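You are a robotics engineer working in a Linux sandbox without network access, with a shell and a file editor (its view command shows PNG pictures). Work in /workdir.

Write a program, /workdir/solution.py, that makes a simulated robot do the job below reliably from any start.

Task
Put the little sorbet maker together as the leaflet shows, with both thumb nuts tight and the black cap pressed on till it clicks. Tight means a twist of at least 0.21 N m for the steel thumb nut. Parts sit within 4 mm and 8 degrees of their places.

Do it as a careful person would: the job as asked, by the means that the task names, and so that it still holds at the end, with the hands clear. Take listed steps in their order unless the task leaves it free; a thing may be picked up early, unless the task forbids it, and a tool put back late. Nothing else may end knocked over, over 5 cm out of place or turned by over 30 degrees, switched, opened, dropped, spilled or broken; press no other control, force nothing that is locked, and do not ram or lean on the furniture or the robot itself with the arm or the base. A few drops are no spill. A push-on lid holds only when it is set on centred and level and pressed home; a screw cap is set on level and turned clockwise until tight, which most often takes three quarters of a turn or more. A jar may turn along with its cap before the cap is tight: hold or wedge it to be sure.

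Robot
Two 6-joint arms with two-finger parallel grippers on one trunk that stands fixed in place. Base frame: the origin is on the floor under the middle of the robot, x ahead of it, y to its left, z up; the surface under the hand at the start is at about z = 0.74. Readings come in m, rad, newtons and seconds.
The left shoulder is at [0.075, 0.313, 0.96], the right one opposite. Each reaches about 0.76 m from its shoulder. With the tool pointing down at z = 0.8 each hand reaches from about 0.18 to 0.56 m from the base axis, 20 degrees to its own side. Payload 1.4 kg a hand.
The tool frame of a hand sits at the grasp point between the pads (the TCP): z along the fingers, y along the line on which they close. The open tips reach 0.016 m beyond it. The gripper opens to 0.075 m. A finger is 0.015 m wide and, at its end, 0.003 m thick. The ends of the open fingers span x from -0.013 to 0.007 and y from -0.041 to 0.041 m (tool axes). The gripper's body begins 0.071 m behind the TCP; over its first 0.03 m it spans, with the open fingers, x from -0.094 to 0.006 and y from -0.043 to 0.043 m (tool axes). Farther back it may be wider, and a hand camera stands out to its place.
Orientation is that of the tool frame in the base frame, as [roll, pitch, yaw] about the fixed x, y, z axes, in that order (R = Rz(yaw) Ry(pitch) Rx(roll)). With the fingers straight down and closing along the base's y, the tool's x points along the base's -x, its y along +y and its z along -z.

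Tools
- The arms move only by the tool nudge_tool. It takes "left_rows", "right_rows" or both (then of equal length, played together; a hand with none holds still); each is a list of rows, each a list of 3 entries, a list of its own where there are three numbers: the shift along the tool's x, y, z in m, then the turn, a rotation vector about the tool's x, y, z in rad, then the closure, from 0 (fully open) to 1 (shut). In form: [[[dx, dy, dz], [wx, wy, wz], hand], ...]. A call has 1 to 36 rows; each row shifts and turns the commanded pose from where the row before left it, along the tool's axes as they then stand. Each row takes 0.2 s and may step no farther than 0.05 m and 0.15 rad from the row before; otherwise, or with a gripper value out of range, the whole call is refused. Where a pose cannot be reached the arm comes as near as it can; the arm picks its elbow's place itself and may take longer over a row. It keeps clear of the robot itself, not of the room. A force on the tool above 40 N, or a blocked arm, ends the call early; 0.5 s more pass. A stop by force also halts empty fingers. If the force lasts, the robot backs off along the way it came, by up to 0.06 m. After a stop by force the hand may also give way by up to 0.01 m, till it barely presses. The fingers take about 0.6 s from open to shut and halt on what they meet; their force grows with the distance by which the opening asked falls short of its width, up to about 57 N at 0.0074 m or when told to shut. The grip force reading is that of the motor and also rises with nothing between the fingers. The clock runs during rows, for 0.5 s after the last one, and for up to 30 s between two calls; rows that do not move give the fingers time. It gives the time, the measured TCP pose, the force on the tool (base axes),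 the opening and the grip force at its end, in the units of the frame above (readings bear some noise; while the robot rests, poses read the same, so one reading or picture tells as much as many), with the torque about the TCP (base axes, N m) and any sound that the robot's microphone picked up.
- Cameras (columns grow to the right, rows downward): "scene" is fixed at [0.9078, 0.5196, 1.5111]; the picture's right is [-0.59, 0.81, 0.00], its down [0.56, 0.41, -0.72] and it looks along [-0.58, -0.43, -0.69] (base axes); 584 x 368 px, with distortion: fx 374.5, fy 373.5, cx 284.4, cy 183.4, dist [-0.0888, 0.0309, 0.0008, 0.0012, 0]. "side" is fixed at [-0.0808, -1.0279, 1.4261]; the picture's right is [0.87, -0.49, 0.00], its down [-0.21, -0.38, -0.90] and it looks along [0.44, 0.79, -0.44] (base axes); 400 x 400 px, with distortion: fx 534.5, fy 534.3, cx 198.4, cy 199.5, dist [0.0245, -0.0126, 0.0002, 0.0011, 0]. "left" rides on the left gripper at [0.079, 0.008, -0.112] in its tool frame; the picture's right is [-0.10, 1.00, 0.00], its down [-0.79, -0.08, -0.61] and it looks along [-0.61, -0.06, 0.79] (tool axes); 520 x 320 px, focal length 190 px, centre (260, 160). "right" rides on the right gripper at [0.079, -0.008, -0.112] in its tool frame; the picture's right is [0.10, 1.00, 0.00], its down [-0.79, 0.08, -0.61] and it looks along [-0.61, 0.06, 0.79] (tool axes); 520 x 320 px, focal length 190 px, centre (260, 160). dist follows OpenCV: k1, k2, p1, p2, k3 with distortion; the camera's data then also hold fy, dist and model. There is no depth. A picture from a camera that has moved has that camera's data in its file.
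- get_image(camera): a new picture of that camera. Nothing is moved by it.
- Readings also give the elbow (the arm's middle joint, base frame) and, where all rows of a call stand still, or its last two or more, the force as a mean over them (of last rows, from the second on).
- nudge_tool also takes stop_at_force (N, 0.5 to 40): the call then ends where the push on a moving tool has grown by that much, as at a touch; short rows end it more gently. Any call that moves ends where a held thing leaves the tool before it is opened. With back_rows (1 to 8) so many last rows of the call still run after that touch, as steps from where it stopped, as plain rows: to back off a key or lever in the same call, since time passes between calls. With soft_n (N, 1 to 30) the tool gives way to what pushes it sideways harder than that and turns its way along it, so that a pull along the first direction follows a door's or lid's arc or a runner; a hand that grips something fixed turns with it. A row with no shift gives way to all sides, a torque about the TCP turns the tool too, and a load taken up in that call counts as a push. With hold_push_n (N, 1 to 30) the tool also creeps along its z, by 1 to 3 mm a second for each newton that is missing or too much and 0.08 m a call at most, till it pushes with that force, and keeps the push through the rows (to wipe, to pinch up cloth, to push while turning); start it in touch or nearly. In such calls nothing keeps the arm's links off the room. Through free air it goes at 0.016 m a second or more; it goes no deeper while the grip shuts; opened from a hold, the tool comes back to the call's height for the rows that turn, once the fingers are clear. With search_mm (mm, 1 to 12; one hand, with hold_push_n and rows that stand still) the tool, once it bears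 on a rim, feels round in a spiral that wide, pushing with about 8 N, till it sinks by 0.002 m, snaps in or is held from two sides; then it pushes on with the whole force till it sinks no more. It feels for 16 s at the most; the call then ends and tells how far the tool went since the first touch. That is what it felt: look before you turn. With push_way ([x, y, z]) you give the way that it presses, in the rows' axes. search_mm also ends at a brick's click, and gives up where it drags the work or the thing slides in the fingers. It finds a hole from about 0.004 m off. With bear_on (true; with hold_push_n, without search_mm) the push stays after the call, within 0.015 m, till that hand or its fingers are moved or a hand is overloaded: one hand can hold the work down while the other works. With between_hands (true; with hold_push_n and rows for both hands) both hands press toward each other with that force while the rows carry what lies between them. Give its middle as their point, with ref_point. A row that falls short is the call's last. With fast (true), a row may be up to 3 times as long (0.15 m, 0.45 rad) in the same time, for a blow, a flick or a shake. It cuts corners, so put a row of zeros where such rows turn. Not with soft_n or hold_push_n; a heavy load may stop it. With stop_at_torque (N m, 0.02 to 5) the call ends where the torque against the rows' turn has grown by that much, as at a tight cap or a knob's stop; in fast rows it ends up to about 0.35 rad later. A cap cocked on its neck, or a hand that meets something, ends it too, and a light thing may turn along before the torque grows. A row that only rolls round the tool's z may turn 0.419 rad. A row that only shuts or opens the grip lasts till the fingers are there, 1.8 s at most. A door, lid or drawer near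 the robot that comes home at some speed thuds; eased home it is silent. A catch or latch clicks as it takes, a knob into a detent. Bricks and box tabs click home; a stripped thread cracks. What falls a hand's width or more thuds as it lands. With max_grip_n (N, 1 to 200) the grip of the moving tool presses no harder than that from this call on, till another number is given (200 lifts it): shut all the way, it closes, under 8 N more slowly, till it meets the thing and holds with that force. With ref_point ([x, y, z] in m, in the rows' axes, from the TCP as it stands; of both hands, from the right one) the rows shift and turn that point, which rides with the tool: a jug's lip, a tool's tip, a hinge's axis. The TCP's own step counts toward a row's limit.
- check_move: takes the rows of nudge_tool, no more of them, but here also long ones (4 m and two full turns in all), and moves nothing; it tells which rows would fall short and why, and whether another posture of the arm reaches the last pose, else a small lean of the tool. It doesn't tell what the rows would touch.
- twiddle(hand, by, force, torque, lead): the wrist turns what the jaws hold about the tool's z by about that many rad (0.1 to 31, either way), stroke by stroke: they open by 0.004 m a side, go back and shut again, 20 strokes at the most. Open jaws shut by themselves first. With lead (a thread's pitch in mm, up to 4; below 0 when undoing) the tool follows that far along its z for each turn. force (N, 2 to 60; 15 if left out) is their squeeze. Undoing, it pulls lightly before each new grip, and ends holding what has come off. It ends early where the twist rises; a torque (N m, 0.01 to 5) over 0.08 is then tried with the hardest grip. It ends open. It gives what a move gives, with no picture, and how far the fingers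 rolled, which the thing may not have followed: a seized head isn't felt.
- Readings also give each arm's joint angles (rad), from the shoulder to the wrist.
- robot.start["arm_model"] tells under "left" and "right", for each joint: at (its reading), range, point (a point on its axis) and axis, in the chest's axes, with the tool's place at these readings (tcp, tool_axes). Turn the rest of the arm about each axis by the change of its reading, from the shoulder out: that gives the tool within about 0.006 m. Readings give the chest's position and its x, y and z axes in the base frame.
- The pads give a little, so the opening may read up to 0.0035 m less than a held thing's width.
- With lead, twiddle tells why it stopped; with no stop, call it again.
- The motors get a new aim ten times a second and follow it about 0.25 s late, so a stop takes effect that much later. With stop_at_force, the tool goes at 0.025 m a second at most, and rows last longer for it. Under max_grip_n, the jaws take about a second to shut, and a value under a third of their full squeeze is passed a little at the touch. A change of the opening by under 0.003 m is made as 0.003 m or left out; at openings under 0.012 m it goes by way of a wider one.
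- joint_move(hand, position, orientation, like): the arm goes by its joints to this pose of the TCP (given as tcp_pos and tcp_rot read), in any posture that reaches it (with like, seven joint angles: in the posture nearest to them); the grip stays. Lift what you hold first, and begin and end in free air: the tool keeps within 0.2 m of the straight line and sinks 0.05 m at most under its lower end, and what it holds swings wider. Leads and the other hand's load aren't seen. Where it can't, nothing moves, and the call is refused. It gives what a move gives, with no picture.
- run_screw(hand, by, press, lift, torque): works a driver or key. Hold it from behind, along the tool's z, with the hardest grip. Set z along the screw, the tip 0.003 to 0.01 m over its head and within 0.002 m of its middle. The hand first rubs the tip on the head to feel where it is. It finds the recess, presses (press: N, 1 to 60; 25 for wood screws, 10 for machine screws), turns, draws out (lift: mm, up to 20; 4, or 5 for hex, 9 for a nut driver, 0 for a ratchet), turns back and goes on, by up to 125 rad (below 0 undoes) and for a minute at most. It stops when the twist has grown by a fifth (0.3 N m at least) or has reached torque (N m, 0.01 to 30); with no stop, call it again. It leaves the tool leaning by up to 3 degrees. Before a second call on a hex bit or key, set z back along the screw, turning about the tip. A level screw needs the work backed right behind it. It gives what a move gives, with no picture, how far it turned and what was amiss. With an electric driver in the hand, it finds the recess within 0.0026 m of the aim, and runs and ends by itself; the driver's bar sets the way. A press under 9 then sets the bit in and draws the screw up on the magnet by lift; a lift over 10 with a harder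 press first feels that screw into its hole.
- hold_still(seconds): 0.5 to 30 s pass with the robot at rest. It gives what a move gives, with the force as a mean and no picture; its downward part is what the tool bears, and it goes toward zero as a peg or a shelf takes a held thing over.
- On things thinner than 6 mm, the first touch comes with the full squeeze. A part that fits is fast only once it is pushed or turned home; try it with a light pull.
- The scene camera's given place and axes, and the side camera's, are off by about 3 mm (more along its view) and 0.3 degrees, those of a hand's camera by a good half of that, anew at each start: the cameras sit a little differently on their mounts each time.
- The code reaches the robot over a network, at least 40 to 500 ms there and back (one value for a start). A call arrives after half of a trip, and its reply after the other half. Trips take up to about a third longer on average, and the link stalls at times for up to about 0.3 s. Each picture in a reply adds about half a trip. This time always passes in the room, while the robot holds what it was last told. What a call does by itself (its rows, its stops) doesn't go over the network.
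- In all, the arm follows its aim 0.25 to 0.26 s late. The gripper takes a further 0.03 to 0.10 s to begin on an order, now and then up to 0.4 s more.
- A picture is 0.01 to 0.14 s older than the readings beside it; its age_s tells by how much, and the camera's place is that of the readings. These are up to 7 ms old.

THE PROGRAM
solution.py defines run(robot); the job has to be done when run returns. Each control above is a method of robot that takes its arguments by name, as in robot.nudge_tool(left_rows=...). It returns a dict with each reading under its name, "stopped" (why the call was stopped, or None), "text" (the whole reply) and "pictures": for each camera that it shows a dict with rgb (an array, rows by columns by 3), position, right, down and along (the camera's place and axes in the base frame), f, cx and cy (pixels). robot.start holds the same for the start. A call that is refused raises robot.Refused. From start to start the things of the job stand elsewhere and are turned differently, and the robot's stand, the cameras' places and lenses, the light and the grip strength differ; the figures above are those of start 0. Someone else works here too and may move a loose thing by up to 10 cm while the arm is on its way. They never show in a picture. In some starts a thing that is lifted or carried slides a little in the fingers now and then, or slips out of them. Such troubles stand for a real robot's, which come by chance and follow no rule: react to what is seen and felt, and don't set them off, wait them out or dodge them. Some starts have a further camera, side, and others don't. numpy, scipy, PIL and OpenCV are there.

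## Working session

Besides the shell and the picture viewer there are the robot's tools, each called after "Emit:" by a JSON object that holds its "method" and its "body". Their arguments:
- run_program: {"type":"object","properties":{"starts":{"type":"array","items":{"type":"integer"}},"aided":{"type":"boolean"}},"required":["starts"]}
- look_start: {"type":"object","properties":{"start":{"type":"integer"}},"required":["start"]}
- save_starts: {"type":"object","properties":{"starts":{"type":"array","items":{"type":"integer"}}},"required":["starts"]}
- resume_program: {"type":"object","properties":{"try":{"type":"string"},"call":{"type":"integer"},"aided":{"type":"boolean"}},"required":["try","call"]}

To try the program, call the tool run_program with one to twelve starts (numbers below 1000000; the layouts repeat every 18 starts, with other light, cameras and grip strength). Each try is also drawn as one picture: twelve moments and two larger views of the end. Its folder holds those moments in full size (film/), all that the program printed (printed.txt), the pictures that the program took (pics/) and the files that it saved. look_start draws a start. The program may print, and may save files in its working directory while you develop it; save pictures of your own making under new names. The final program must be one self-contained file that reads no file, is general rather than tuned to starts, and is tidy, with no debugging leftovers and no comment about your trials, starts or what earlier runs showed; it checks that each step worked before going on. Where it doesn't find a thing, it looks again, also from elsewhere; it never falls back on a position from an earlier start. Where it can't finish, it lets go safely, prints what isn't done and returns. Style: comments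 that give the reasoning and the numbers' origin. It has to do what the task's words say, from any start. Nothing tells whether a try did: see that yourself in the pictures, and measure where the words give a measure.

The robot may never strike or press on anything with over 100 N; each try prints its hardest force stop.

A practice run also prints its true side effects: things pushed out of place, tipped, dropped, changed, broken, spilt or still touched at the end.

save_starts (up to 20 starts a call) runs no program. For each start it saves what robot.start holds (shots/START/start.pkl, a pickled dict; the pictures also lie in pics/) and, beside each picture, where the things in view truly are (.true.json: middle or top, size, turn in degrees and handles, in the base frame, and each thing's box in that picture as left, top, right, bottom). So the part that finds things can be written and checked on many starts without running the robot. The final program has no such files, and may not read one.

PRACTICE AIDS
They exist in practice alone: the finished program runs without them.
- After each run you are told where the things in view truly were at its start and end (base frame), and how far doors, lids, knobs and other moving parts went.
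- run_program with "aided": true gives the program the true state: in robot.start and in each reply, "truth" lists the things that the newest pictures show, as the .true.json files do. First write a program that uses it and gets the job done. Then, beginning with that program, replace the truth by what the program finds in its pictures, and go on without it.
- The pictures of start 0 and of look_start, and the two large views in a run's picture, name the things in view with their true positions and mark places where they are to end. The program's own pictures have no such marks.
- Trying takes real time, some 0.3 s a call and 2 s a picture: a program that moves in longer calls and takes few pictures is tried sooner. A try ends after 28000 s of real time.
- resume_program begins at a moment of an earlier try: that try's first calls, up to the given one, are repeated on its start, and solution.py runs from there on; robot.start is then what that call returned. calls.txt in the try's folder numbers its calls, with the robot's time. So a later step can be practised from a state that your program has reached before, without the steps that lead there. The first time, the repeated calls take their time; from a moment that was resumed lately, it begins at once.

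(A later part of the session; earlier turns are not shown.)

```bash
cd /workdir; grep -v "^      T\|  stroke [1-9]\|    tight" runs/019_start23/log.txt | cut -c1-190 | awk 'NR>130 && NR<420' | grep -v "measured dasher\|measured can\|measured lid\|measured bridge" | head -170
```

```text
  measured pail [-0.1, -0.0, 0.1, -0.8, 0.3, 0.3] 0.68 969 ([413.7, -52.6, 738.8], 0.8, [-0.1, -2.7, -1.1, 2.0, -2.6, -1.2])
[42]    trim [[1.3, 1.3]] [5.3]
    trim [[1.2, 0.4]] [5.6]
    trim [[0.7, -0.7]] [5.3]
    trim [[0.6, -1.0]] [5.4]
    trim [[-0.3, -0.2]] [5.4]
  dip can 135.0 [[-1.0, -0.5, -4.4]] [0.1, 1.4, -1.2]
  seat [0.2, -0.9, 1.3, 2.5, -5.1, 1.2] [-0.4, -0.9, 0.7]
  sighted pail [-0.4, 0.1, -0.2, 0.2, 1.1, -1.0] 0.69 492
  measured pail [-0.2, -0.1, -0.0, -0.7, 1.4, -0.5] 0.68 923 ([413.3, -52.5, 738.6], 1.6, [-0.5, -2.7, -1.2, 2.8, -2.3, -0.5])
[44]  released at [-0.2, 0.3, 1.5, -14.5, -5.0, 2.6]
== checkpoint 2lid call 175 t 402.6 real 633
bridge left 1.0 direct True width 30.0 pitch 42 t 411.0
  sighted bridge [-0.4, -0.4, -0.7, 0.1, -0.2, 2.9] 0.79 109
[45]  sighted pail [0.7, 0.5, -0.4, -0.7, -0.1, 5.1] 0.72 181
[46]  sighted bridge [0.8, -1.1, -0.5, -0.8, -0.2, -1.7] 0.82 222
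[47]   arrive [-1.3, 0.1, 0.3, 0.3, -0.7, -4.1] [0.1, -3.4, 5.0, 1.4, 0.4, 5.6] [1.2, 2.1, -1.4, 0.6, -2.3, 0.1]
  at pick [2.1, -0.4, 0.5] [0.7, 0.4, -0.9, -1.0, 3.1, -2.5]
  closed [0.7, 0.0, -0.8, -1.1, 3.8, -1.2] 0.0298 51.4
  lifted [-2.1, -0.8, -2.1, -4.5, 15.3, 3.9] 0.0298 [-5.5, -0.4, -4.9]
  grip [0.4, 0.9, 0.6, -3.0, -6.5, 3.3] 0.66 112 0.0298
[48]      T 192 bridge [0.301, 0.021, 0.99] -87.0 11 [0.969, 1.011]
  sighted pail [-0.5, 0.5, 1.0, 1.1, 1.7, -1.9] 0.63 452
[49]  grip [0.2, 0.7, 0.4, 2.5, -8.9, -2.3] 0.69 112 0.0298
[50]  observer options 50 [ 0.18 -0.34  0.78 -0.07  0.66 -1.15] [0.9, -246.2, 126.3] 0.9
  grip [-0.1, 0.0, -0.0, 0.0, -1.9, -1.7] 0.69 112 0.0298
[51]  sighted pail [-0.3, -0.3, 0.4, 0.2, -0.5, 0.0] 0.87 69
  measured pail [0.2, -0.6, -0.3, 0.4, 0.1, -2.4] 0.67 477 ([413.6, -52.4, 739.4], 0.4, [0.2, -1.2, 1.2, 0.8, -1.4, 2.1])
[53]   arrive [0.2, 0.5, 3.0, -0.5, -1.4, 4.3] [0.5, -3.8, -5.3, 5.8, 2.4, -3.6] [0.9, 2.6, -3.0, 0.0, -1.5, -0.6]
  sink dasher 196.0 -4.8
  sink dasher 185.0 -3.9
  sink dasher 185.0 -7.1
   arrive [-0.2, 0.9, 2.1, 1.5, 0.2, 1.0] [0.9, -3.1, -4.3, 8.7, 1.0, 0.5] [0.8, 3.0, -2.5, -0.6, -1.8, -0.2]
  grip [-0.0, -0.1, 0.0, -1.1, 2.8, -0.2] 0.62 112 0.0298
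[54]  sighted pail [-0.3, 0.8, 0.1, 1.3, -0.5, -0.1] 0.86 96
  measured pail [0.3, -0.5, -0.3, 0.7, -0.3, -0.6] 0.7 495 ([413.6, -52.2, 739.2], 0.7, [-0.8, -1.4, 1.5, 0.7, -2.6, 0.4])
[56]    trim [[-0.3, 0.8], [-0.6, 0.8]] [6.7, 6.7]
    trim [[-0.5, 0.0], [-0.9, -0.0]] [7.4, 7.2]
    trim [[0.2, -1.2], [0.1, -1.2]] [9.1, 7.7]
    trim [[-0.2, -1.0], [-0.7, -1.0]] [10.0, 8.3]
    trim [[-1.3, -1.0], [-0.5, -0.9]] [9.9, 8.2]
    trim [[-0.4, -0.2], [-0.1, -0.2]] [9.4, 8.1]
    trim [[-0.6, -0.4], [-0.3, -0.4]] [9.3, 8.2]
    trim [[-0.3, -0.2], [0.0, -0.2]] [9.2, 8.3]
  dip pail 197.0 [[-0.7, -0.0, -5.7], [-0.4, -0.0, -3.1]] [-0.8, -0.1, -2.3]
  dip pail 197.0 [[-1.8, -0.2, -12.8], [-0.9, -0.2, -8.3]] [-4.1, 2.4, -3.1]
  sink dasher 165.0 -7.7
  seat [1.6, -0.7, 0.4, -3.6, -1.6, 3.0] [5.0, -3.0, 2.4]
  sighted pail [1.3, 1.6, -1.0, 1.5, -0.2, 6.7] 0.84 214
  measured pail [-0.0, 0.0, 0.1, 1.5, -0.2, 0.6] 0.7 593 ([414.8, -50.7, 738.2], 1.5, [1.7, -0.8, 0.1, 1.2, -2.1, 4.3])
[58]  released at [-1.3, -0.8, -0.6, -11.7, 4.8, -0.7]
== checkpoint 3bridge call 219 t 485.9 real 770
nut left 4.8 direct True width 28.9 pitch 48 t 494.9
  sighted nut [0.1, -0.4, 0.4, -0.1, -0.3, -6.6] 0.58 50
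[59]  sighted pail [-0.8, -0.7, 1.2, 0.5, -0.5, -3.9] 0.66 302
[60]  sighted nut [-0.1, 0.3, 0.0, 0.3, -1.3, -3.8] 0.73 126
[61]   arrive [-0.9, -0.5, -1.9, 1.5, 3.8, -0.3] [-2.9, 7.3, -0.9, -0.8, 0.8, -3.1] [2.2, 3.3, -1.8, -1.7, 1.2, 2.0]
  at pick [1.4, -1.0, 1.1] [-1.5, 1.3, -1.4, 13.9, 8.0, -2.0]
  closed [0.3, 0.1, -0.4, 13.2, 4.8, -3.4] 0.0244 51.6
  lifted [0.6, -0.8, 0.2, 5.9, -6.6, -4.7] 0.0244 [-0.7, 0.0, -4.8]
  grip [0.0, -0.1, -0.7, 0.3, -5.0, 0.1] 0.57 31 0.0244
  slid? [-2.6, 0.6, -4.0, -25.4, 254.4, -20.4] 0.73 42
[62]      T 236 nut [0.325, 0.144, 1.01] 153.0 16 [0.998, 1.023]
  sighted pail [-2.0, -1.5, -0.3, -1.3, -0.3, -2.1] 0.54 104
[63]  grip [0.1, -0.0, 1.6, 1.7, -3.1, -0.6] 0.49 41 0.0244
  slid? [-6.8, 11.1, -5.2, -194.6, 63.7, 38.5] 0.5 73
[64]  observer options 23 [ 0.32  0.54 -0.84  1.36  0.56  1.48] [-24.2, -103.7, 318.1] 2.0
  grip [-0.1, 0.2, 0.4, 2.2, -2.7, 0.1] 0.51 39 0.0244
  slid? [-4.2, -5.3, 1.7, 77.4, -167.9, 7.4] 0.41 31
[65]  sighted pail [2.6, 0.1, -0.2, -0.3, -2.7, -0.7] 0.63 149
[66]  measured nut [-0.1, 0.2, 0.1, 1.1, -1.3, 0.0] 0.51 39 [92.8, 1.5, 216.0, -10.0, 7.7, -522.8]
  measured pail [0.6, -0.1, 0.2, -1.1, -0.7, 2.2] 0.71 280 ([414.9, -52.9, 739.0], 1.3, [-0.5, -1.6, -0.1, -2.3, -3.2, 2.1])
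[67]   arrive [-0.4, 0.1, -0.3, 2.3, -4.9, 2.9] [-2.3, 2.6, -0.3, 5.9, 5.5, -10.2] [2.3, 1.1, -0.5, -2.2, 2.4, 2.6]
  grip [0.1, -0.2, -0.1, 0.0, -2.2, 0.0] 0.44 40 0.0244
  slid? [8.7, 4.9, 0.9, 55.6, -129.0, -13.3] 0.77 31
[68]  sighted pail [-1.0, -0.7, 0.2, -1.1, -3.6, -5.1] 0.62 166
[69]      T 244 nut [0.395, 0.044, 0.95] 154.0 14 [0.937, 0.964]
  measured nut [0.2, -0.1, 0.0, -0.1, -0.0, -0.1] 0.69 39 [102.6, -9.8, 202.0, -120.2, -85.3, -529.7]
  measured pail [0.6, -0.0, 0.1, -1.9, -1.8, 0.4] 0.68 284 ([414.1, -53.5, 739.3], 2.6, [-1.4, -3.4, 0.2, 0.2, -3.1, 0.4])
[70]    trim [[9.4, 5.4]] [5.0]
    trim [[5.0, 4.0]] [-0.5]
    trim [[5.1, 4.9]] [-0.8]
    trim [[3.8, 4.7]] [-1.1]
    trim [[3.6, 4.7]] [-1.1]
    trim [[3.4, 4.6]] [-1.0]
    trim [[3.2, 4.5]] [-1.1]
    trim [[2.7, 3.6]] [-1.3]
    trim [[2.6, 3.9]] [-1.2]
  dip pail 197.0 [[2.9, 3.8, -1.3]] [-1.6, 3.9, 2.2]
  dip pail 197.0 [[2.9, 3.8, -1.3]] [-2.0, 0.0, 4.0]
  felt [-4.4, -7.4, -12.1, -34.1, 33.4, -5.6]
  sink pail 197.0 -14.6
   stroke 0 0 121 h 183.6 [-6.0, -6.5, 10.8, 44.5, -44.5, -17.0] off [-18.8, -2.9, -0.5] tq [-10.0, -70.0, 40.0] open 0.0248 22.1
   >> 591.6 None ['heard: thud'] ['heard']
Trouble: the left arm cannot reach where it has to go t 670.7
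nut left 4.0 direct True width 28.9 pitch 66 t 682.6
  sighted nut [5.6, -7.3, -0.2, 8.0, 25.0, -71.0] 0.3 72
[71]Trouble: the nut is not where it was t 699.3
FAILED no way was found to take the nut
== checkpoint 4nut call 350 t 707.9 real 1204
nut right 4.5 direct True width 28.9 pitch 6 t 701.5
  sighted nut [1.4, -1.3, 0.1, 0.2, -0.1, 0.9] 0.64 41
[72]  sighted pail [5.7, 3.3, 0.4, 2.1, 1.5, -37.8] 0.51 207
[73]  sighted nut [-0.1, 0.6, 0.6, 0.4, -0.2, -12.6] 0.67 105
[74]   arrive [0.7, -0.6, -0.1, -1.0, -3.4, -7.2] [-1.2, -0.8, 1.9, -2.1, -4.1, 5.6] [-0.5, 2.9, -3.9, -1.2, -1.0, 0.8]
  at pick [0.1, -0.1, 0.3] [-0.1, 0.1, -0.3, -1.0, -3.5, -2.5]
  closed [-0.5, -0.2, -1.3, -3.5, -1.6, -2.5] 0.0244 52.2
  lifted [-0.3, 1.1, -2.2, -3.6, 4.6, -2.7] 0.0244 [-0.3, -0.1, -3.1]
  grip [-0.1, 0.5, -0.1, -2.4, 0.1, 0.5] 0.68 31 0.0244
[75]      T 362 nut [0.405, -0.149, 0.979] 1.0 9 [0.967, 0.991]
  sighted pail [-0.9, -0.0, -1.2, -3.6, -2.4, -39.1] 0.53 332
[76]  grip [-0.3, 0.0, -0.1, -0.3, -0.2, -0.2] 0.67 31 0.0244
[77]  observer options 50 [-0.75  0.22 -0.17  1.11 -0.62  0.83] [-78.8, 257.1, 136.6] 1.3
  grip [0.1, -0.0, 0.0, 1.1, 0.3, 0.5] 0.51 31 0.0244
  slid? [0.3, -0.1, 0.3, 17.1, -3.2, 30.4] 0.53 31
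[78]  sighted pail [0.6, 0.7, -0.1, -2.5, -3.7, -2.2] 0.56 343
[79]  measured nut [-0.0, 0.3, -0.3, 0.1, -0.6, 0.6] 0.66 67 [-100.0, -1.7, 217.4, -1.1, -6.8, 5.5]
  measured pail [0.3, -0.1, 0.2, -2.9, -1.6, -3.2] 0.56 443 ([419.1, -49.0, 738.6], 3.4, [-1.0, -1.7, 0.6, 0.9, 1.0, 7.8])
[80]   arrive [0.5, 0.9, 0.1, 1.1, -2.1, 2.2] [1.6, 1.0, -1.9, -1.5, 0.1, -0.6] [0.1, 2.1, -3.5, -1.9, -0.8, 0.2]
  grip [-0.1, -0.0, 0.0, 1.8, 0.5, 0.2] 0.58 31 0.0244
  slid? [-0.8, 0.5, -0.5, 24.7, 21.3, 18.6] 0.6 31
[81]  sighted pail [0.7, -0.5, -0.2, -2.7, -2.6, 3.7] 0.56 364
[82]      T 370 nut [0.4, -0.148, 0.949] -1.0 0 [0.94, 0.958]
  measured nut [0.1, 0.2, -0.2, 0.1, 0.3, 0.3] 0.65 67 [-96.9, -0.1, 201.6, -3.1, -3.4, 2.4]
  measured pail [0.1, -0.1, 0.1, -3.3, -1.2, -3.4] 0.57 438 ([419.5, -49.0, 738.5], 3.5, [-0.5, -1.8, 0.8, 1.6, 1.2, 7.8])
[83]    trim [[-0.1, 1.0]] [4.6]
    trim [[0.6, 0.9]] [4.2]
    trim [[0.5, 1.1]] [4.2]
    trim [[0.1, -0.2]] [4.4]
  dip pail 197.0 [[-0.7, 0.6, -4.4]] [-2.5, -1.5, 0.4]
   stroke 0 0 180 h 190.9 [-1.6, 2.9, -7.6, 12.3, 5.2, -8.9] off [-1.6, -0.3, 0.5] tq [70.0, -120.0, 80.0] open 0.0248 22.6
   >> 1002.8 stopped in row 4 (right hand): the torque grew by the amount asked; the commanded pose is now the measured one ['stopped in row 4 (right hand): the torque grew by the amount ask
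  tighten grip 32 axis [-0.0, 0.1, -1.0]
  seat [-1.6, -1.0, 0.4, -11.7, 3.0, -410.2] [0.5, 1.1, 0.8]
  sighted pail [-0.4, -0.3, -0.5, -1.5, 0.3, -12.0] 0.53 311
[84]  measured nut [-0.0, 0.1, 0.1, 3.9, -11.9, 19.1] 0.67 118 [-98.5, 0.1, 184.6, -8.0, 6.6, -379.1]
  measured pail [-0.0, -0.4, 0.6, -2.2, -0.3, -0.0] 0.55 380 ([419.0, -49.2, 738.5], 2.2, [-2.0, -2.1, 0.6, 1.4, -1.4, 3.3])
[85]  released at [-0.5, 0.1, 0.6, -8.0, 6.6, -379.1]
== checkpoint 5nut call 446 t 1033.7 real 1898
crank left 6.3 direct True width 22.0 pitch 54 t 1042.4
  sighted crank [0.9, -1.2, -0.2, -6.5, -7.5, 2.0] 0.66 90
[86]  sighted crank [0.1, 0.5, -0.3, -6.9, -9.5, -4.4] 0.64 213
[87]   arrive [0.5, 0.3, -1.2, -9.4, -3.5, -1.2] [7.8, 1.3, 3.5, -11.8, -12.3, 5.6] [2.9, 0.9, -0.8, -8.6, -9.0, 1.8]
  at pick [0.5, -0.1, 0.8] [-0.5, 0.1, -0.8, -8.6, 2.3, -2.7]
  closed [-0.1, 0.5, -0.9, -5.9, -0.9, -2.0] 0.021 51.9
  lifted [1.3, 0.2, -0.7, -7.7, -1.1, -3.4] 0.021 [-1.2, 1.1, -4.1]
  grip [0.6, -0.0, 0.1, -6.6, 10.3, 13.3] 0.75 212 0.021
[88]      T 462 crank [0.357, 0.042, 1.008] -2.0 10 [0.968, 1.048]
  sighted pail [0.8, -1.1, 0.1, 1.1, -1.3, 0.2] 0.57 97
[89]  grip [-0.1, -0.2, 0.2, -2.3, -3.8, -0.5] 0.77 212 0.021
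[90]  observer options 50 [-0.09  0.16 -0.19  0.97  0.94 -1.13] [40.5, -306.0, 154.5] 1.0
  grip [0.0, 0.0, -0.0, -0.5, 1.4, 3.1] 0.79 211 0.021
[91]  sighted pail [-10.0, -10.0, 0.0, 0.0, 0.0, 0.0] 0.0 0
[92]  measured crank [0.0, 0.0, -0.0, -0.3, 0.6, 0.2] 0.73 309 [-0.6, 2.0, 234.6, 8.0, 9.5, -1570.7]
  measured pail [-0.2, 0.3, -0.1, -0.2, 0.0, -2.9] 0.78 133 ([419.5, -49.9, 738.6], 0.2, [3.2, -2.7, -0.5, 2.5, -0.8, 4.4])
  measured nut [-0.4, 0.3, -0.1, -0.2, 0.0, -3.2] 0.6 38 [-98.2, -0.0, 184.0, 0.0, -0.0, -379.4]
[93]   arrive [0.5, -0.9, -3.6, -3.4, 9.2, -1.3] [2.2, 7.9, -4.4, 1.8, -9.6, -2.8] [2.4, 1.4, -2.2, -7.8, -5.8, 1.3]
  grip [-0.0, -0.0, 0.0, 0.5, 0.2, 1.3] 0.79 211 0.021
[94]  sighted pail [-0.8, 0.9, 0.1, 0.1, -0.0, -5.9] 0.65 31
[95]  measured crank [-0.0, -0.0, 0.0, -0.0, -0.9, 0.0] 0.75 311 [-2.2, -1.3, 215.7, 4.8, 8.4, -1556.3]
  measured pail [-0.4, 0.4, -0.3, -0.7, -0.0, 0.7] 0.77 161 ([419.1, -49.5, 738.3], 1.0, [2.7, -2.4, -0.1, 1.5, -0.9, 3.5])
  measured nut [-0.3, 0.5, -0.1, -0.7, -0.1, 1.3] 0.63 48 [-98.2, -0.1, 184.1, 0.0, -0.1, -378.7]
[96]    trim [[0.8, -1.5]] [1.8]
    trim [[0.4, -1.4]] [0.8]
    trim [[-0.3, -1.4]] [0.8]
    trim [[0.3, -1.8]] [1.3]
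    trim [[0.6, -1.5]] [0.5]
    trim [[-0.7, 0.5]] [0.7]
    trim [[-0.7, 0.2]] [1.3]
    trim [[1.2, -0.2]] [0.3]
```

```bash
cd /workdir; cat t10.py; for s in 19 23 25 27 28 30; do echo == $s; grep "checkpoint\|Trouble\|FAILED\| direct " runs/019_start$s/log.txt | cut -c1-130; done
```

```text
def run(robot):
    robot=Recorder(robot); arm=Arm(robot,'left')
    def show(tag):
        d=difference(arm.aim,forward(arm.side,arm.q))
        print(tag,arm.reply['t'],'%.0f mm %.0f mrad'%(norm(d[:3])*1e3,norm(d[3:])*1e3),fmt(inverse(arm.side,arm.aim)-arm.q),fmt(arm.pose[:3,3]),fmt(arm.force,1))
    try:
        arm.play_rows(arm.finger_rows(0))
        def hand(z): return shift(0.48,0.365,z+0.008)@spin(2,0.15)@spin(1,np.pi-16*DEG)
        arm.glide([arm.reach(hand(0.95))]); arm.resync(); arm.run(arm.straight(hand(0.79),0.015))
        tip=shift(0,0,0.016); arm.grip=tip
        def touch():
            arm.run(arm.straight(hand(0.78),0.01)); arm.resync(); arm.run(arm.straight(hand(0.742),0.006)); arm.freeze(); show('touch')
            return arm.pressing()
        for rows,per in ((4,4),(1,3),(30,38),(2,4)):
            down=touch(); f=0; print('ramp',rows,per,fmt(arm.q,1))
            while f<38:
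                stopped=arm.follow([arm.goal]*rows,np.outer(f+per*np.arange(1,rows+1)/rows,down)); f+=per; show('  %d'%f)
                if stopped: break
            else: arm.follow([arm.goal]*8,np.outer(f*np.linspace(.9,0,8),down))
        touch(); print('hold_push')
        for _ in range(2):
            arm.read(robot.nudge_tool(left_rows=[[[0,0,0],[0,0,0],1.0]]*20,hold_push_n=30,push_way=(-arm.pose[2,:3]).tolist())); show('  hp'); print(arm.reply['text'][-400:])
        arm.relax(); touch(); print('straight down')
        for k in range(9):
            arm.aim=shift(0,0,-0.016)@arm.aim
            arm.read(robot.nudge_tool(left_rows=[[(-0.004*arm.aim[2,:3]).round(4).tolist(),[0,0,0],1.0]]*4)); show('  sd')
            if arm.reply['stopped']: break
        arm.relax(); arm.run(arm.straight(hand(0.85),0.015))
    except Exception: print(_tb.format_exc())
== 19
== checkpoint survey call 54 t 106.7 real 211
can right 1.0 direct True width 2.0 pitch 30 t 106.7
== checkpoint 0can call 90 t 192.5 real 318
dasher right 0.1 direct True width 12.0 pitch 48 t 206.1
== checkpoint 1dasher call 119 t 253.6 real 411
lid right 1.8 direct True width 28.0 pitch 42 t 266.8
== checkpoint 2lid call 157 t 318.8 real 507
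bridge left 1.0 direct True width 30.0 pitch 36 t 330.1
Trouble: the left arm did not get where it was sent (stopped in row 5 (left hand): the held thing left the tool; the commanded pos
[44]bridge left 1.5 direct True width 30.0 pitch 36 t 396.8
== checkpoint 3bridge call 224 t 453.0 real 694
nut right 4.8 direct True width 28.9 pitch 42 t 465.4
[62]Trouble: the pail is not where it was t 494.8
Trouble: the right arm did not get where it was sent (stopped in row 32 (right hand): the held thing left the tool; the commanded 
nut left 5.0 direct True width 28.9 pitch 48 t 536.7
Trouble: the nut does not sit right t 905.4
[80]nut left 4.3 direct True width 28.9 pitch 72 t 939.8
[84]Trouble: the left arm did not get where it was sent (None) t 978.5
FAILED there is no room to set the nut down
    raise Trouble(f"the {arm.side} arm did not get where it was sent ({stopped})")
<run_path>.Trouble: the left arm did not get where it was sent (stopped in row 23 (left hand): the held thing left the tool; the c
== 23
== checkpoint survey call 54 t 114.8 real 212
can right 0.3 direct True width 2.0 pitch 24 t 114.8
== checkpoint 0can call 84 t 192.2 real 308
dasher right 0.1 direct True width 12.0 pitch 48 t 205.3
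== checkpoint 1dasher call 121 t 278.4 real 439
lid left 1.8 direct True width 28.0 pitch 48 t 285.7
== checkpoint 2lid call 175 t 402.6 real 633
bridge left 1.0 direct True width 30.0 pitch 42 t 411.0
== checkpoint 3bridge call 219 t 485.9 real 770
nut left 4.8 direct True width 28.9 pitch 48 t 494.9
Trouble: the left arm cannot reach where it has to go t 670.7
nut left 4.0 direct True width 28.9 pitch 66 t 682.6
[71]Trouble: the nut is not where it was t 699.3
FAILED no way was found to take the nut
== checkpoint 4nut call 350 t 707.9 real 1204
nut right 4.5 direct True width 28.9 pitch 6 t 701.5
== checkpoint 5nut call 446 t 1033.7 real 1898
crank left 6.3 direct True width 22.0 pitch 54 t 1042.4
== checkpoint 6crank call 487 t 1115.6 real 2024
cap left 3.6 direct True width 22.0 pitch 24 t 1124.2
Trouble: the left arm was stopped in row 4 (left hand): the arm was blocked; the commanded pose is now the measured one t 1221.9
cap right 0.6 direct True width 22.0 pitch 48 t 1239.0
Trouble: the right arm was stopped in row 4 (right hand): the arm was blocked; the commanded pose is now the measured one t 1277.4
cap right 0.6 direct True width 22.0 pitch 48 t 1290.0
Trouble: the right arm was stopped in row 4 (right hand): the arm was blocked; the commanded pose is now the measured one t 1328.6
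cap right 0.6 direct True width 22.0 pitch 48 t 1343.1
[116]Trouble: the cap is not where it was t 1348.9
cap right 0.7 direct True width 22.0 pitch 48 t 1599.2
[122]Trouble: the pail is not where it was t 1605.2
cap right 0.6 direct True width 22.0 pitch 48 t 1733.3
Trouble: the right arm was stopped in row 4 (right hand): the arm was blocked; the commanded pose is now the measured one t 1771.5
cap right 0.6 direct True width 22.0 pitch 48 t 1786.1
Trouble: the right arm was stopped in row 4 (right hand): the arm was blocked; the commanded pose is now the measured one t 1825.1
cap right 0.7 direct True width 22.0 pitch 48 t 1839.7
Trouble: the right arm was stopped in row 4 (right hand): the arm was blocked; the commanded pose is now the measured one t 1876.7
FAILED the right arm was stopped in row 4 (right hand): the arm was blocked; the commanded pose is now the measured one
== 25
== checkpoint survey call 54 t 107.2 real 234
can right 1.8 direct True width 2.0 pitch 36 t 107.2
== checkpoint 0can call 94 t 212.5 real 387
dasher right 0.2 direct True width 12.0 pitch 48 t 229.2
Trouble: the dasher does not go in t 303.1
[27]dasher left 0.2 direct True width 12.0 pitch 48 t 310.1
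== checkpoint 1dasher call 168 t 378.2 real 629
lid right 1.8 direct True width 28.0 pitch 42 t 390.5
== checkpoint 2lid call 212 t 463.9 real 767
bridge left 1.2 direct True width 30.0 pitch 36 t 469.1
== checkpoint 3bridge call 256 t 540.7 real 928
nut left 4.7 direct True width 28.9 pitch 6 t 548.7
== checkpoint 4nut call 396 t 902.7 real 1750
nut left 8.1 direct True width 28.9 pitch 42 t 907.7
[92]Trouble: the pail is not where it was t 1362.1
[93]nut right 4.0 direct True width 28.9 pitch 60 t 1405.5
[98]Trouble: the pail is not where it was t 1430.2
Trouble: the right arm did not get where it was sent (None) t 1439.2
Trouble: the right arm did not get where it was sent (None) t 1444.1
Trouble: the right arm did not get where it was sent (stopped in row 8 (right hand): the force on the tool passed its limit at 40 
Trouble: the right arm did not get where it was sent (None) t 1456.7
Trouble: the right arm did not get where it was sent (None) t 1461.6
Trouble: the right arm did not get where it was sent (None) t 1466.4
FAILED the right arm did not get where it was sent (None)
    raise Trouble(f"the {arm.side} arm did not get where it was sent ({stopped})")
<run_path>.Trouble: the right arm did not get where it was sent (None)
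== 27
== checkpoint survey call 54 t 106.5 real 231
can right 0.2 direct True width 2.0 pitch 24 t 106.5
[3]Trouble: the can is not where it was t 142.1
[4]can right 0.2 direct True width 2.0 pitch 24 t 188.9
== checkpoint 0can call 103 t 230.1 real 380
dasher right 0.2 direct True width 12.0 pitch 36 t 242.7
== checkpoint 1dasher call 132 t 290.2 real 468
lid right 0.9 direct True width 28.0 pitch 0 t 302.7
== checkpoint 2lid call 176 t 366.8 real 588
bridge left 1.0 direct True width 30.0 pitch 36 t 374.5
== checkpoint 3bridge call 219 t 456.0 real 750
nut left 4.1 direct True width 28.9 pitch 6 t 463.1
== checkpoint 4nut call 355 t 792.5 real 1465
nut left 8.3 direct True width 28.9 pitch 36 t 799.1
Trouble: the nut does not sit right t 1235.8
[84]nut right 4.6 direct True width 28.9 pitch 36 t 1280.5
== checkpoint 5nut call 579 t 1334.2 real 2774
crank left 2.6 direct True width 24.0 pitch 54 t 1339.9
[94]Trouble: the pail is not where it was t 1370.8
[97]crank right 2.5 direct True width 24.0 pitch 12 t 1403.3
== checkpoint 6crank call 647 t 1479.5 real 3093
cap left 3.4 direct True width 22.0 pitch 30 t 1490.6
Trouble: the cap has not clicked t 1564.6
cap right 0.6 direct True width 22.0 pitch 54 t 1577.9
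[124]Trouble: the cap is not where it was t 1584.9
[129]FAILED the cap is nowhere to be seen
== 28
== checkpoint survey call 54 t 107.0 real 230
can right 0.2 direct True width 2.0 pitch 24 t 107.0
== checkpoint 0can call 90 t 193.7 real 347
dasher right 0.1 direct True width 12.0 pitch 42 t 205.5
== checkpoint 1dasher call 122 t 266.0 real 464
lid right 1.5 direct True width 28.0 pitch 0 t 276.6
== checkpoint 2lid call 168 t 348.6 real 595
bridge right 1.4 direct True width 30.0 pitch 36 t 365.9
== checkpoint 3bridge call 214 t 442.9 real 751
nut left 5.8 direct True width 28.9 pitch 48 t 451.2
Trouble: the nut does not sit right t 798.2
nut right 12.6 direct True width 28.9 pitch 42 t 814.5
Trouble: the nut does not go in t 991.5
[95]nut right 13.2 direct True width 28.9 pitch 36 t 1023.4
Trouble: the nut does not go in t 1211.9
[121]nut right 13.6 direct True width 28.9 pitch 42 t 1246.2
Trouble: the nut does not go in t 1421.2
[147]nut right 13.6 direct True width 28.9 pitch 42 t 1452.3
Trouble: the nut does not go in t 1629.1
FAILED the nut does not go in
== 30
== checkpoint survey call 54 t 105.8 real 225
can right 1.0 direct True width 2.0 pitch 30 t 105.8
== checkpoint 0can call 82 t 174.5 real 311
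dasher right 0.1 direct True width 12.0 pitch 48 t 187.2
Trouble: the dasher does not sit right t 233.6
[25]dasher left 0.2 direct True width 12.0 pitch 48 t 272.8
Trouble: the dasher does not go in t 350.9
FAILED there is no room to set the dasher down
```

```bash
cd /workdir; for s in 19 23 25 27 28; do echo == $s; grep -a "  stroke\|tight\| direct \|Trouble\|released" runs/019_start$s/log.txt | sed 's/^\[[0-9]*\]//' | awk '/^nut/{p=1} /^crank/{p=0} p' | awk '{ if ($1=="stroke") {n=$2; if (n<3 || n%6==0) print substr($0,1,150); last=$0} else if ($1=="tight") { if (k++%2==0) print $1,$2,$3,$4,$5,"tqz",$16,"open",$21 } else { if ($1=="tighten") print substr(last,1,150); print substr($0,1,120)} }' | head -64; done
```

```text
== 19
nut right 4.8 direct True width 28.9 pitch 42 t 465.4
Trouble: the pail is not where it was t 494.8
Trouble: the right arm did not get where it was sent (stopped in row 32 (right hand): the held thing left the tool; the 
nut left 5.0 direct True width 28.9 pitch 48 t 536.7
   stroke 0 -1 120 h 190.4 [2.8, -1.1, 2.0, -5.2, -0.2, -6.6] off [1.2, 0.7, -0.1] tq [-110.0, 70.0, 150.0] open 0.0248 25.1
   stroke 1 -1 120 h 189.9 [4.0, -4.0, -4.8, -0.9, -1.1, -3.8] off [0.6, -1.3, 3.2] tq [70.0, 140.0, 90.0] open 0.0249 17.0
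   stroke 2 -1 120 h 189.5 [4.2, 0.8, -13.0, 10.4, -0.8, 1.8] off [0.7, -1.0, 3.0] tq [-40.0, -50.0, 90.0] open 0.0249 16.8
   stroke 6 -1 120 h 187.9 [4.2, -7.6, 0.2, -7.7, -1.4, -10.0] off [0.5, -1.4, 3.7] tq [-10.0, 160.0, 110.0] open 0.0249 16.4
   stroke 12 0 120 h 185.4 [2.8, 1.4, -12.9, 6.5, -4.0, -2.6] off [0.3, -2.3, 3.3] tq [-40.0, 70.0, 70.0] open 0.0249 16.5
   stroke 18 0 7 h 183.2 [-0.1, -0.7, -0.0, -1.2, -0.7, 2.6] off [1.8, -0.2, 5.5] tq [-10.0, -40.0, -40.0] open 0.0248 16.8
   stroke 18 0 7 h 183.2 [-0.1, -0.7, -0.0, -1.2, -0.7, 2.6] off [1.8, -0.2, 5.5] tq [-10.0, -40.0, -40.0] open 0.0248 16.8
  tighten grip 32 axis [0.7, 0.2, -0.7]
tight 1.0 0.2 work 0.45 tqz [0.6, open 33.1
tight 4.0 2.5 work 1.00 tqz [1.3, open 32.7
  released at [-1.4, -1.1, 5.0, 0.1, 15.6, -189.4]
Trouble: the nut does not sit right t 905.4
nut left 4.3 direct True width 28.9 pitch 72 t 939.8
Trouble: the left arm did not get where it was sent (None) t 978.5
    raise Trouble(f"the {arm.side} arm did not get where it was sent ({stopped})")
<run_path>.Trouble: the left arm did not get where it was sent (stopped in row 23 (left hand): the held thing left the t
== 23
nut left 4.8 direct True width 28.9 pitch 48 t 494.9
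   stroke 0 0 121 h 183.6 [-6.0, -6.5, 10.8, 44.5, -44.5, -17.0] off [-18.8, -2.9, -0.5] tq [-10.0, -70.0, 40.0] open 0.0248 22.1
   stroke 1 120 152 h 183.5 [89.5, 413.7, -594.2, 926.5, -235.6, 947.1] off [-9.5, 8.6, 2.2] tq [30.0, 120.0, 70.0] open 0.0108 0.1
   stroke 2 151 152 h 183.5 [92.5, 412.1, -594.8, 938.6, -226.7, 954.5] off [-9.1, 13.1, 2.3] tq [100.0, 30.0, -30.0] open 0.0198 0.1
   stroke 6 151 151 h 183.5 [97.6, 409.1, -576.6, 929.7, -229.5, 941.4] off [-10.7, 15.5, -0.4] tq [120.0, 70.0, -10.0] open 0.0202 0.0
   stroke 12 151 151 h 183.5 [98.1, 403.2, -571.3, 923.0, -224.1, 941.4] off [-10.1, 16.3, -0.1] tq [180.0, 70.0, -10.0] open 0.0204 0.0
   stroke 18 151 151 h 183.5 [95.7, 402.0, -571.7, 925.5, -219.9, 941.1] off [-11.0, 16.3, 0.0] tq [40.0, 100.0, 70.0] open 0.0332 0.0
   stroke 24 151 151 h 183.4 [95.3, 400.1, -571.9, 925.7, -216.6, 941.6] off [-11.0, 16.6, 0.4] tq [80.0, 90.0, 10.0] open 0.0324 0.1
Trouble: the left arm cannot reach where it has to go t 670.7
nut left 4.0 direct True width 28.9 pitch 66 t 682.6
Trouble: the nut is not where it was t 699.3
nut right 4.5 direct True width 28.9 pitch 6 t 701.5
   stroke 0 0 180 h 190.9 [-1.6, 2.9, -7.6, 12.3, 5.2, -8.9] off [-1.6, -0.3, 0.5] tq [70.0, -120.0, 80.0] open 0.0248 22.6
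   stroke 1 0 179 h 190.3 [-2.8, 8.1, -9.8, 13.4, 0.1, -5.9] off [-1.8, 0.7, -0.4] tq [190.0, -180.0, 90.0] open 0.0248 18.4
   stroke 2 0 180 h 189.6 [-2.1, 3.7, -3.1, 8.2, -3.4, -3.4] off [-1.9, 0.3, -0.6] tq [40.0, 90.0, 70.0] open 0.0248 20.8
   stroke 6 0 180 h 187.1 [-1.0, -4.0, 5.7, 1.0, -6.3, 6.0] off [-1.8, 0.3, -0.1] tq [60.0, 60.0, 90.0] open 0.0248 19.1
   stroke 12 0 5 h 184.0 [-0.9, -0.5, 0.6, -0.1, 0.9, -1.0] off [-1.6, 0.6, 0.2] tq [-10.0, 20.0, 20.0] open 0.0248 18.5
   stroke 12 0 5 h 184.0 [-0.9, -0.5, 0.6, -0.1, 0.9, -1.0] off [-1.6, 0.6, 0.2] tq [-10.0, 20.0, 20.0] open 0.0248 18.5
  tighten grip 32 axis [-0.0, 0.1, -1.0]
tight 1.0 0.3 work 0.14 tqz [-3.7, open 30.7
tight 4.0 2.4 work 0.18 tqz [-2.4, open 30.6
tight 7.0 4.9 work 0.24 tqz [-4.4, open 30.7
tight 10.0 7.4 work 0.35 tqz [-0.3, open 30.3
tight 13.0 9.9 work 0.45 tqz [0.9, open 30.4
tight 16.0 12.5 work 0.47 tqz [-6.4, open 29.8
tight 19.0 15.1 work 0.58 tqz [-3.3, open 31.7
tight 22.0 17.7 work 0.65 tqz [-7.8, open 33.1
  released at [-0.5, 0.1, 0.6, -8.0, 6.6, -379.1]
== 25
nut left 4.7 direct True width 28.9 pitch 6 t 548.7
   stroke 0 0 3 h 190.6 [0.5, 1.8, -4.5, 2.6, -0.0, 0.5] off [0.6, 1.9, 0.1] tq [-20.0, -150.0, -10.0] open 0.0247 22.9
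   stroke 0 0 3 h 190.6 [0.5, 1.8, -4.5, 2.6, -0.0, 0.5] off [0.6, 1.9, 0.1] tq [-20.0, -150.0, -10.0] open 0.0247 22.9
  tighten grip 200 axis [0.0, 0.1, -1.0]
tight 1.0 0.6 work 0.01 tqz [1.9, open 52.3
tight 4.0 3.4 work 0.05 tqz [-6.0, open 52.3
tight 7.0 6.4 work 0.11 tqz [-4.3, open 51.7
tight 10.0 9.6 work 0.10 tqz [-2.1, open 52.2
tight 13.0 12.4 work 0.08 tqz [-4.0, open 52.4
tight 16.0 15.3 work 0.17 tqz [-0.8, open 51.9
tight 19.0 18.6 work 0.01 tqz [-4.1, open 52.5
tight 22.0 21.3 work 0.15 tqz [-3.8, open 51.6
   stroke 1 26 180 h 190.0 [0.7, 5.0, -10.8, 9.2, 3.3, -3.5] off [0.5, 0.7, 0.4] tq [40.0, -400.0, 90.0] open 0.0247 22.8
   stroke 2 0 179 h 189.4 [-1.7, 4.7, -3.9, 4.4, 5.8, -7.1] off [0.1, 2.1, -0.7] tq [-50.0, -220.0, 50.0] open 0.0249 16.8
   stroke 6 0 180 h 186.9 [-0.0, 0.4, 3.0, 2.5, 1.7, 4.4] off [-0.5, 2.4, -0.8] tq [100.0, 150.0, 110.0] open 0.0249 16.4
   stroke 12 1 179 h 183.2 [0.1, 4.0, -3.3, 7.6, 4.2, -3.0] off [-0.5, 2.9, 0.2] tq [-10.0, -190.0, 150.0] open 0.0249 16.5
   stroke 13 0 9 h 183.1 [0.6, 0.6, -1.4, 0.7, -0.0, 0.6] off [0.2, 1.5, -0.1] tq [-50.0, -90.0, 30.0] open 0.0248 16.2
  tighten grip 32 axis [0.0, 0.1, -1.0]
tight 1.0 0.1 work 0.13 tqz [-4.1, open 31.4
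tight 4.0 1.5 work 0.45 tqz [-3.8, open 31.0
tight 7.0 4.2 work 0.43 tqz [-2.9, open 31.3
tight 10.0 6.6 work 0.55 tqz [0.0, open 30.9
tight 13.0 9.5 work 0.49 tqz [2.7, open 30.6
tight 16.0 11.8 work 0.67 tqz [0.1, open 31.1
tight 19.0 14.7 work 0.59 tqz [-0.4, open 32.7
tight 22.0 17.6 work 0.66 tqz [-1.2, open 34.7
  released at [0.0, 0.1, 0.4, -9.8, -9.0, -434.4]
nut left 8.1 direct True width 28.9 pitch 42 t 907.7
   stroke 0 0 60 h 191.3 [-0.8, -0.7, 3.2, -4.0, 4.0, -5.5] off [-0.1, -0.0, -0.7] tq [-90.0, -30.0, 90.0] open 0.0248 23.2
   stroke 1 0 60 h 191.1 [1.9, -4.9, -0.6, -18.2, -9.0, -3.9] off [0.9, -5.2, 5.0] tq [-80.0, 50.0, 20.0] open 0.0248 15.6
   stroke 2 0 60 h 190.9 [3.1, -7.0, 0.8, -13.1, -2.7, -9.6] off [0.8, -3.1, 4.8] tq [-180.0, -10.0, 120.0] open 0.0248 16.2
   stroke 6 0 60 h 190.0 [1.5, -7.8, 4.4, -22.7, -5.1, -9.8] off [0.9, -4.8, 5.1] tq [10.0, 60.0, 60.0] open 0.0248 15.7
   stroke 12 0 60 h 188.8 [1.5, -11.8, 17.6, -34.0, -1.6, -10.4] off [0.7, -3.8, 3.4] tq [-80.0, 120.0, 80.0] open 0.0249 16.2
   stroke 18 0 60 h 187.5 [2.0, -4.5, 0.3, -17.2, -9.0, -1.8] off [0.7, -4.7, 4.4] tq [-60.0, -10.0, 90.0] open 0.0248 16.3
   stroke 24 0 60 h 186.3 [2.5, -3.8, -0.8, -14.1, -10.8, -3.6] off [0.3, -4.6, 4.2] tq [-220.0, -40.0, 60.0] open 0.0248 16.2
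   stroke 30 0 60 h 185.0 [4.1, -8.8, 8.1, -24.6, -13.9, -2.1] off [0.6, -4.4, 4.7] tq [-180.0, 0.0, 30.0] open 0.0248 16.0
   stroke 36 0 5 h 184.0 [-0.4, 0.3, -1.5, 0.7, -1.0, 1.3] off [1.9, -3.0, 5.0] tq [-50.0, -170.0, 0.0] open 0.0248 16.5
   stroke 36 0 5 h 184.0 [-0.4, 0.3, -1.5, 0.7, -1.0, 1.3] off [1.9, -3.0, 5.0] tq [-50.0, -170.0, 0.0] open 0.0248 16.5
  tighten grip 20 axis [0.7, -0.1, -0.7]
tight 1.0 0.2 work -0.05 tqz [-0.3, open 15.5
tight 4.0 2.2 work 0.51 tqz [-0.1, open 16.3
tight 7.0 4.7 work 0.82 tqz [-0.8, open 15.6
tight 10.0 7.7 work 0.78 tqz [-0.1, open 17.0
tight 13.0 10.7 work 0.68 tqz [2.9, open 19.0
tight 16.0 13.5 work 0.85 tqz [1.8, open 20.7
tight 19.0 16.3 work 0.77 tqz [2.5, open 22.7
Trouble: the pail is not where it was t 1362.1
nut right 4.0 direct True width 28.9 pitch 60 t 1405.5
Trouble: the pail is not where it was t 1430.2
Trouble: the right arm did not get where it was sent (None) t 1439.2
Trouble: the right arm did not get where it was sent (None) t 1444.1
Trouble: the right arm did not get where it was sent (stopped in row 8 (right hand): the force on the tool passed its li
Trouble: the right arm did not get where it was sent (None) t 1456.7
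Trouble: the right arm did not get where it was sent (None) t 1461.6
Trouble: the right arm did not get where it was sent (None) t 1466.4
    raise Trouble(f"the {arm.side} arm did not get where it was sent ({stopped})")
<run_path>.Trouble: the right arm did not get where it was sent (None)
== 27
nut left 4.1 direct True width 28.9 pitch 6 t 463.1
   stroke 0 0 6 h 191.5 [0.8, 1.3, -1.6, 2.1, -1.0, 1.7] off [-0.1, 0.3, -0.1] tq [-270.0, -120.0, 20.0] open 0.0248 23.8
   stroke 0 0 6 h 191.5 [0.8, 1.3, -1.6, 2.1, -1.0, 1.7] off [-0.1, 0.3, -0.1] tq [-270.0, -120.0, 20.0] open 0.0248 23.8
  tighten grip 200 axis [0.1, 0.1, -1.0]
tight 1.0 0.5 work 0.02 tqz [1.1, open 54.4
tight 4.0 3.3 work 0.08 tqz [-1.4, open 54.6
tight 7.0 6.6 work 0.01 tqz [-1.4, open 54.1
tight 10.0 9.5 work 0.02 tqz [-1.6, open 54.0
tight 13.0 12.2 work 0.04 tqz [-1.3, open 54.0
tight 16.0 15.1 work 0.12 tqz [-2.0, open 53.5
tight 19.0 18.1 work 0.11 tqz [-1.2, open 54.6
tight 22.0 21.6 work -0.03 tqz [-1.4, open 54.1
   stroke 1 29 180 h 191.0 [-0.4, 1.7, -2.0, 5.9, 4.0, -7.9] off [-0.0, 1.2, -0.2] tq [-190.0, -290.0, 80.0] open 0.0248 22.3
   stroke 2 0 180 h 190.3 [-2.6, -1.7, 4.5, -2.0, -4.7, -4.0] off [-0.3, 0.9, -0.6] tq [-10.0, 30.0, 120.0] open 0.0248 16.5
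   stroke 6 0 180 h 187.8 [-0.4, -3.7, 7.8, -3.4, -6.7, 6.1] off [0.1, 1.2, -0.8] tq [170.0, 50.0, 40.0] open 0.0248 16.5
   stroke 12 1 180 h 184.1 [1.7, -0.1, -0.8, 5.5, -4.6, 0.8] off [0.9, 1.9, 0.2] tq [-120.0, -150.0, 210.0] open 0.0248 16.3
   stroke 13 0 5 h 184.1 [-0.6, 0.1, -0.1, -0.1, 0.0, 1.4] off [0.9, 1.3, -1.1] tq [20.0, 20.0, 60.0] open 0.0248 15.6
  tighten grip 32 axis [0.1, 0.1, -1.0]
tight 1.0 0.4 work 0.13 tqz [-2.2, open 32.7
tight 4.0 2.4 work 0.21 tqz [-2.5, open 32.7
tight 7.0 4.7 work 0.33 tqz [-2.5, open 33.0
tight 10.0 7.5 work 0.34 tqz [-0.2, open 33.0
tight 13.0 9.8 work 0.48 tqz [-3.5, open 33.0
tight 16.0 12.2 work 0.58 tqz [-3.0, open 33.1
tight 19.0 14.7 work 0.63 tqz [-2.9, open 33.0
tight 22.0 17.0 work 0.77 tqz [-3.0, open 33.8
  released at [0.4, -0.7, -0.2, -10.6, -3.4, -388.7]
nut left 8.3 direct True width 28.9 pitch 36 t 799.1
   stroke 0 0 59 h 190.9 [3.6, -2.2, 4.7, -4.4, 9.4, -12.1] off [-0.0, 0.3, -0.0] tq [-210.0, 10.0, 80.0] open 0.0248 22.0
   stroke 1 -1 59 h 190.7 [4.1, -6.6, -1.2, -9.4, 5.0, -8.6] off [1.8, -1.8, 4.5] tq [-130.0, 40.0, 120.0] open 0.0248 16.8
   stroke 2 -1 60 h 190.4 [4.6, -2.7, -5.5, -5.4, 0.8, -9.0] off [1.5, -2.2, 3.8] tq [-180.0, 40.0, 130.0] open 0.0248 16.6
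   stroke 6 -1 60 h 189.6 [4.7, -9.4, 2.0, -12.3, -0.2, -6.3] off [1.4, -2.2, 5.2] tq [-160.0, 40.0, 110.0] open 0.0248 16.6
   stroke 12 -1 60 h 188.3 [2.9, -8.1, 1.6, -13.2, 3.0, -7.7] off [1.4, -2.6, 4.7] tq [-160.0, 110.0, 120.0] open 0.0248 16.4
   stroke 18 -1 60 h 187.1 [3.6, -7.3, 2.3, -13.8, -0.0, -8.5] off [1.1, -2.7, 4.2] tq [-180.0, -70.0, 120.0] open 0.0248 17.1
   stroke 24 0 60 h 185.8 [2.3, -10.7, 5.9, -17.1, 2.7, -8.7] off [1.0, -2.8, 4.9] tq [-170.0, 30.0, 100.0] open 0.0248 16.8
   stroke 30 0 59 h 184.6 [4.9, -16.4, 19.5, -31.6, 0.2, -9.8] off [1.6, -2.3, 4.5] tq [-80.0, 60.0, 90.0] open 0.0248 16.8
   stroke 36 -1 7 h 183.5 [0.9, -1.4, 1.6, -1.7, -2.1, 1.2] off [2.7, -0.9, 5.7] tq [10.0, -120.0, -60.0] open 0.0248 15.8
   stroke 36 -1 7 h 183.5 [0.9, -1.4, 1.6, -1.7, -2.1, 1.2] off [2.7, -0.9, 5.7] tq [10.0, -120.0, -60.0] open 0.0248 15.8
  tighten grip 20 axis [0.6, -0.1, -0.8]
tight 1.0 0.2 work 0.04 tqz [0.2, open 16.5
tight 4.0 2.3 work 0.10 tqz [2.2, open 17.0
tight 7.0 4.9 work 0.21 tqz [1.4, open 16.2
tight 10.0 7.5 work 0.30 tqz [2.5, open 18.3
tight 13.0 10.3 work 0.28 tqz [2.8, open 19.9
tight 16.0 12.9 work 0.62 tqz [1.9, open 22.4
tight 19.0 16.1 work 0.23 tqz [1.1, open 23.1
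  released at [-2.6, 0.4, 5.2, 5.4, 27.6, -398.0]
Trouble: the nut does not sit right t 1235.8
nut right 4.6 direct True width 28.9 pitch 36 t 1280.5
   stroke 0 59 120 h 184.9 [-1.2, -1.2, 4.0, -12.8, -9.5, -11.5] off [2.6, -1.0, 0.4] tq [70.0, 10.0, 130.0] open 0.0278 18.1
   stroke 1 0 21 h 184.8 [-0.1, 0.2, -1.1, 0.9, 0.1, -0.1] off [0.9, -0.4, 1.8] tq [40.0, 220.0, 130.0] open 0.0255 19.1
   stroke 1 0 21 h 184.8 [-0.1, 0.2, -1.1, 0.9, 0.1, -0.1] off [0.9, -0.4, 1.8] tq [40.0, 220.0, 130.0] open 0.0255 19.1
  tighten grip 200 axis [0.1, 0.6, -0.8]
tight 2.5 -0.2 work 1.00 tqz [4.2, open 52.9
tight 5.5 1.5 work 1.13 tqz [3.3, open 53.8
tight 8.5 4.6 work 0.82 tqz [6.5, open 55.5
tight 11.5 7.1 work 1.01 tqz [5.8, open 56.3
tight 14.5 10.1 work 1.23 tqz [4.0, open 55.6
tight 17.5 12.8 work 1.31 tqz [5.1, open 56.1
  released at [-0.5, -0.0, 0.2, -18.6, 27.4, -572.5]
== 28
nut left 5.8 direct True width 28.9 pitch 48 t 451.2
   stroke 0 0 120 h 190.8 [3.1, -2.6, 4.8, -2.4, 9.5, -2.6] off [-0.3, 0.5, -0.5] tq [-110.0, -40.0, 90.0] open 0.0246 22.0
   stroke 1 -1 120 h 190.3 [2.2, -8.9, 3.8, -6.9, 7.8, -9.0] off [0.1, -0.6, 2.7] tq [-50.0, 10.0, 110.0] open 0.0246 18.2
   stroke 2 -1 119 h 189.9 [3.4, -11.7, 7.7, -12.4, 3.8, -12.5] off [0.2, -0.8, 3.5] tq [-10.0, 10.0, 120.0] open 0.0246 16.3
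   stroke 6 -1 120 h 188.3 [2.8, -7.0, 0.5, -5.0, 3.9, -8.2] off [0.2, -1.0, 3.0] tq [30.0, 40.0, 120.0] open 0.0246 18.4
   stroke 12 -1 119 h 185.7 [2.2, -15.1, 14.6, -21.6, 6.5, -19.9] off [0.1, -1.1, 3.3] tq [-20.0, 160.0, 90.0] open 0.0246 17.7
   stroke 18 -2 113 h 183.2 [1.4, 0.9, -1.0, -0.3, 0.2, -0.7] off [4.4, 21.1, -6.7] tq [20.0, 40.0, -10.0] open 0.0 38.5
   stroke 18 -2 113 h 183.2 [1.4, 0.9, -1.0, -0.3, 0.2, -0.7] off [4.4, 21.1, -6.7] tq [20.0, 40.0, -10.0] open 0.0 38.5
  tighten grip 20 axis [-0.0, -0.7, -0.7]
tight 1.0 -1.8 work -0.43 tqz [-3.2, open 38.6
tight 4.0 1.3 work 1.57 tqz [-5.9, open 38.6
  released at [19.0, -1.4, -8.8, 56.6, -2.0, -1991.8]
Trouble: the nut does not sit right t 798.2
nut right 12.6 direct True width 28.9 pitch 42 t 814.5
Trouble: the nut does not go in t 991.5
nut right 13.2 direct True width 28.9 pitch 36 t 1023.4
Trouble: the nut does not go in t 1211.9
nut right 13.6 direct True width 28.9 pitch 42 t 1246.2
Trouble: the nut does not go in t 1421.2
nut right 13.6 direct True width 28.9 pitch 42 t 1452.3
Trouble: the nut does not go in t 1629.1
```

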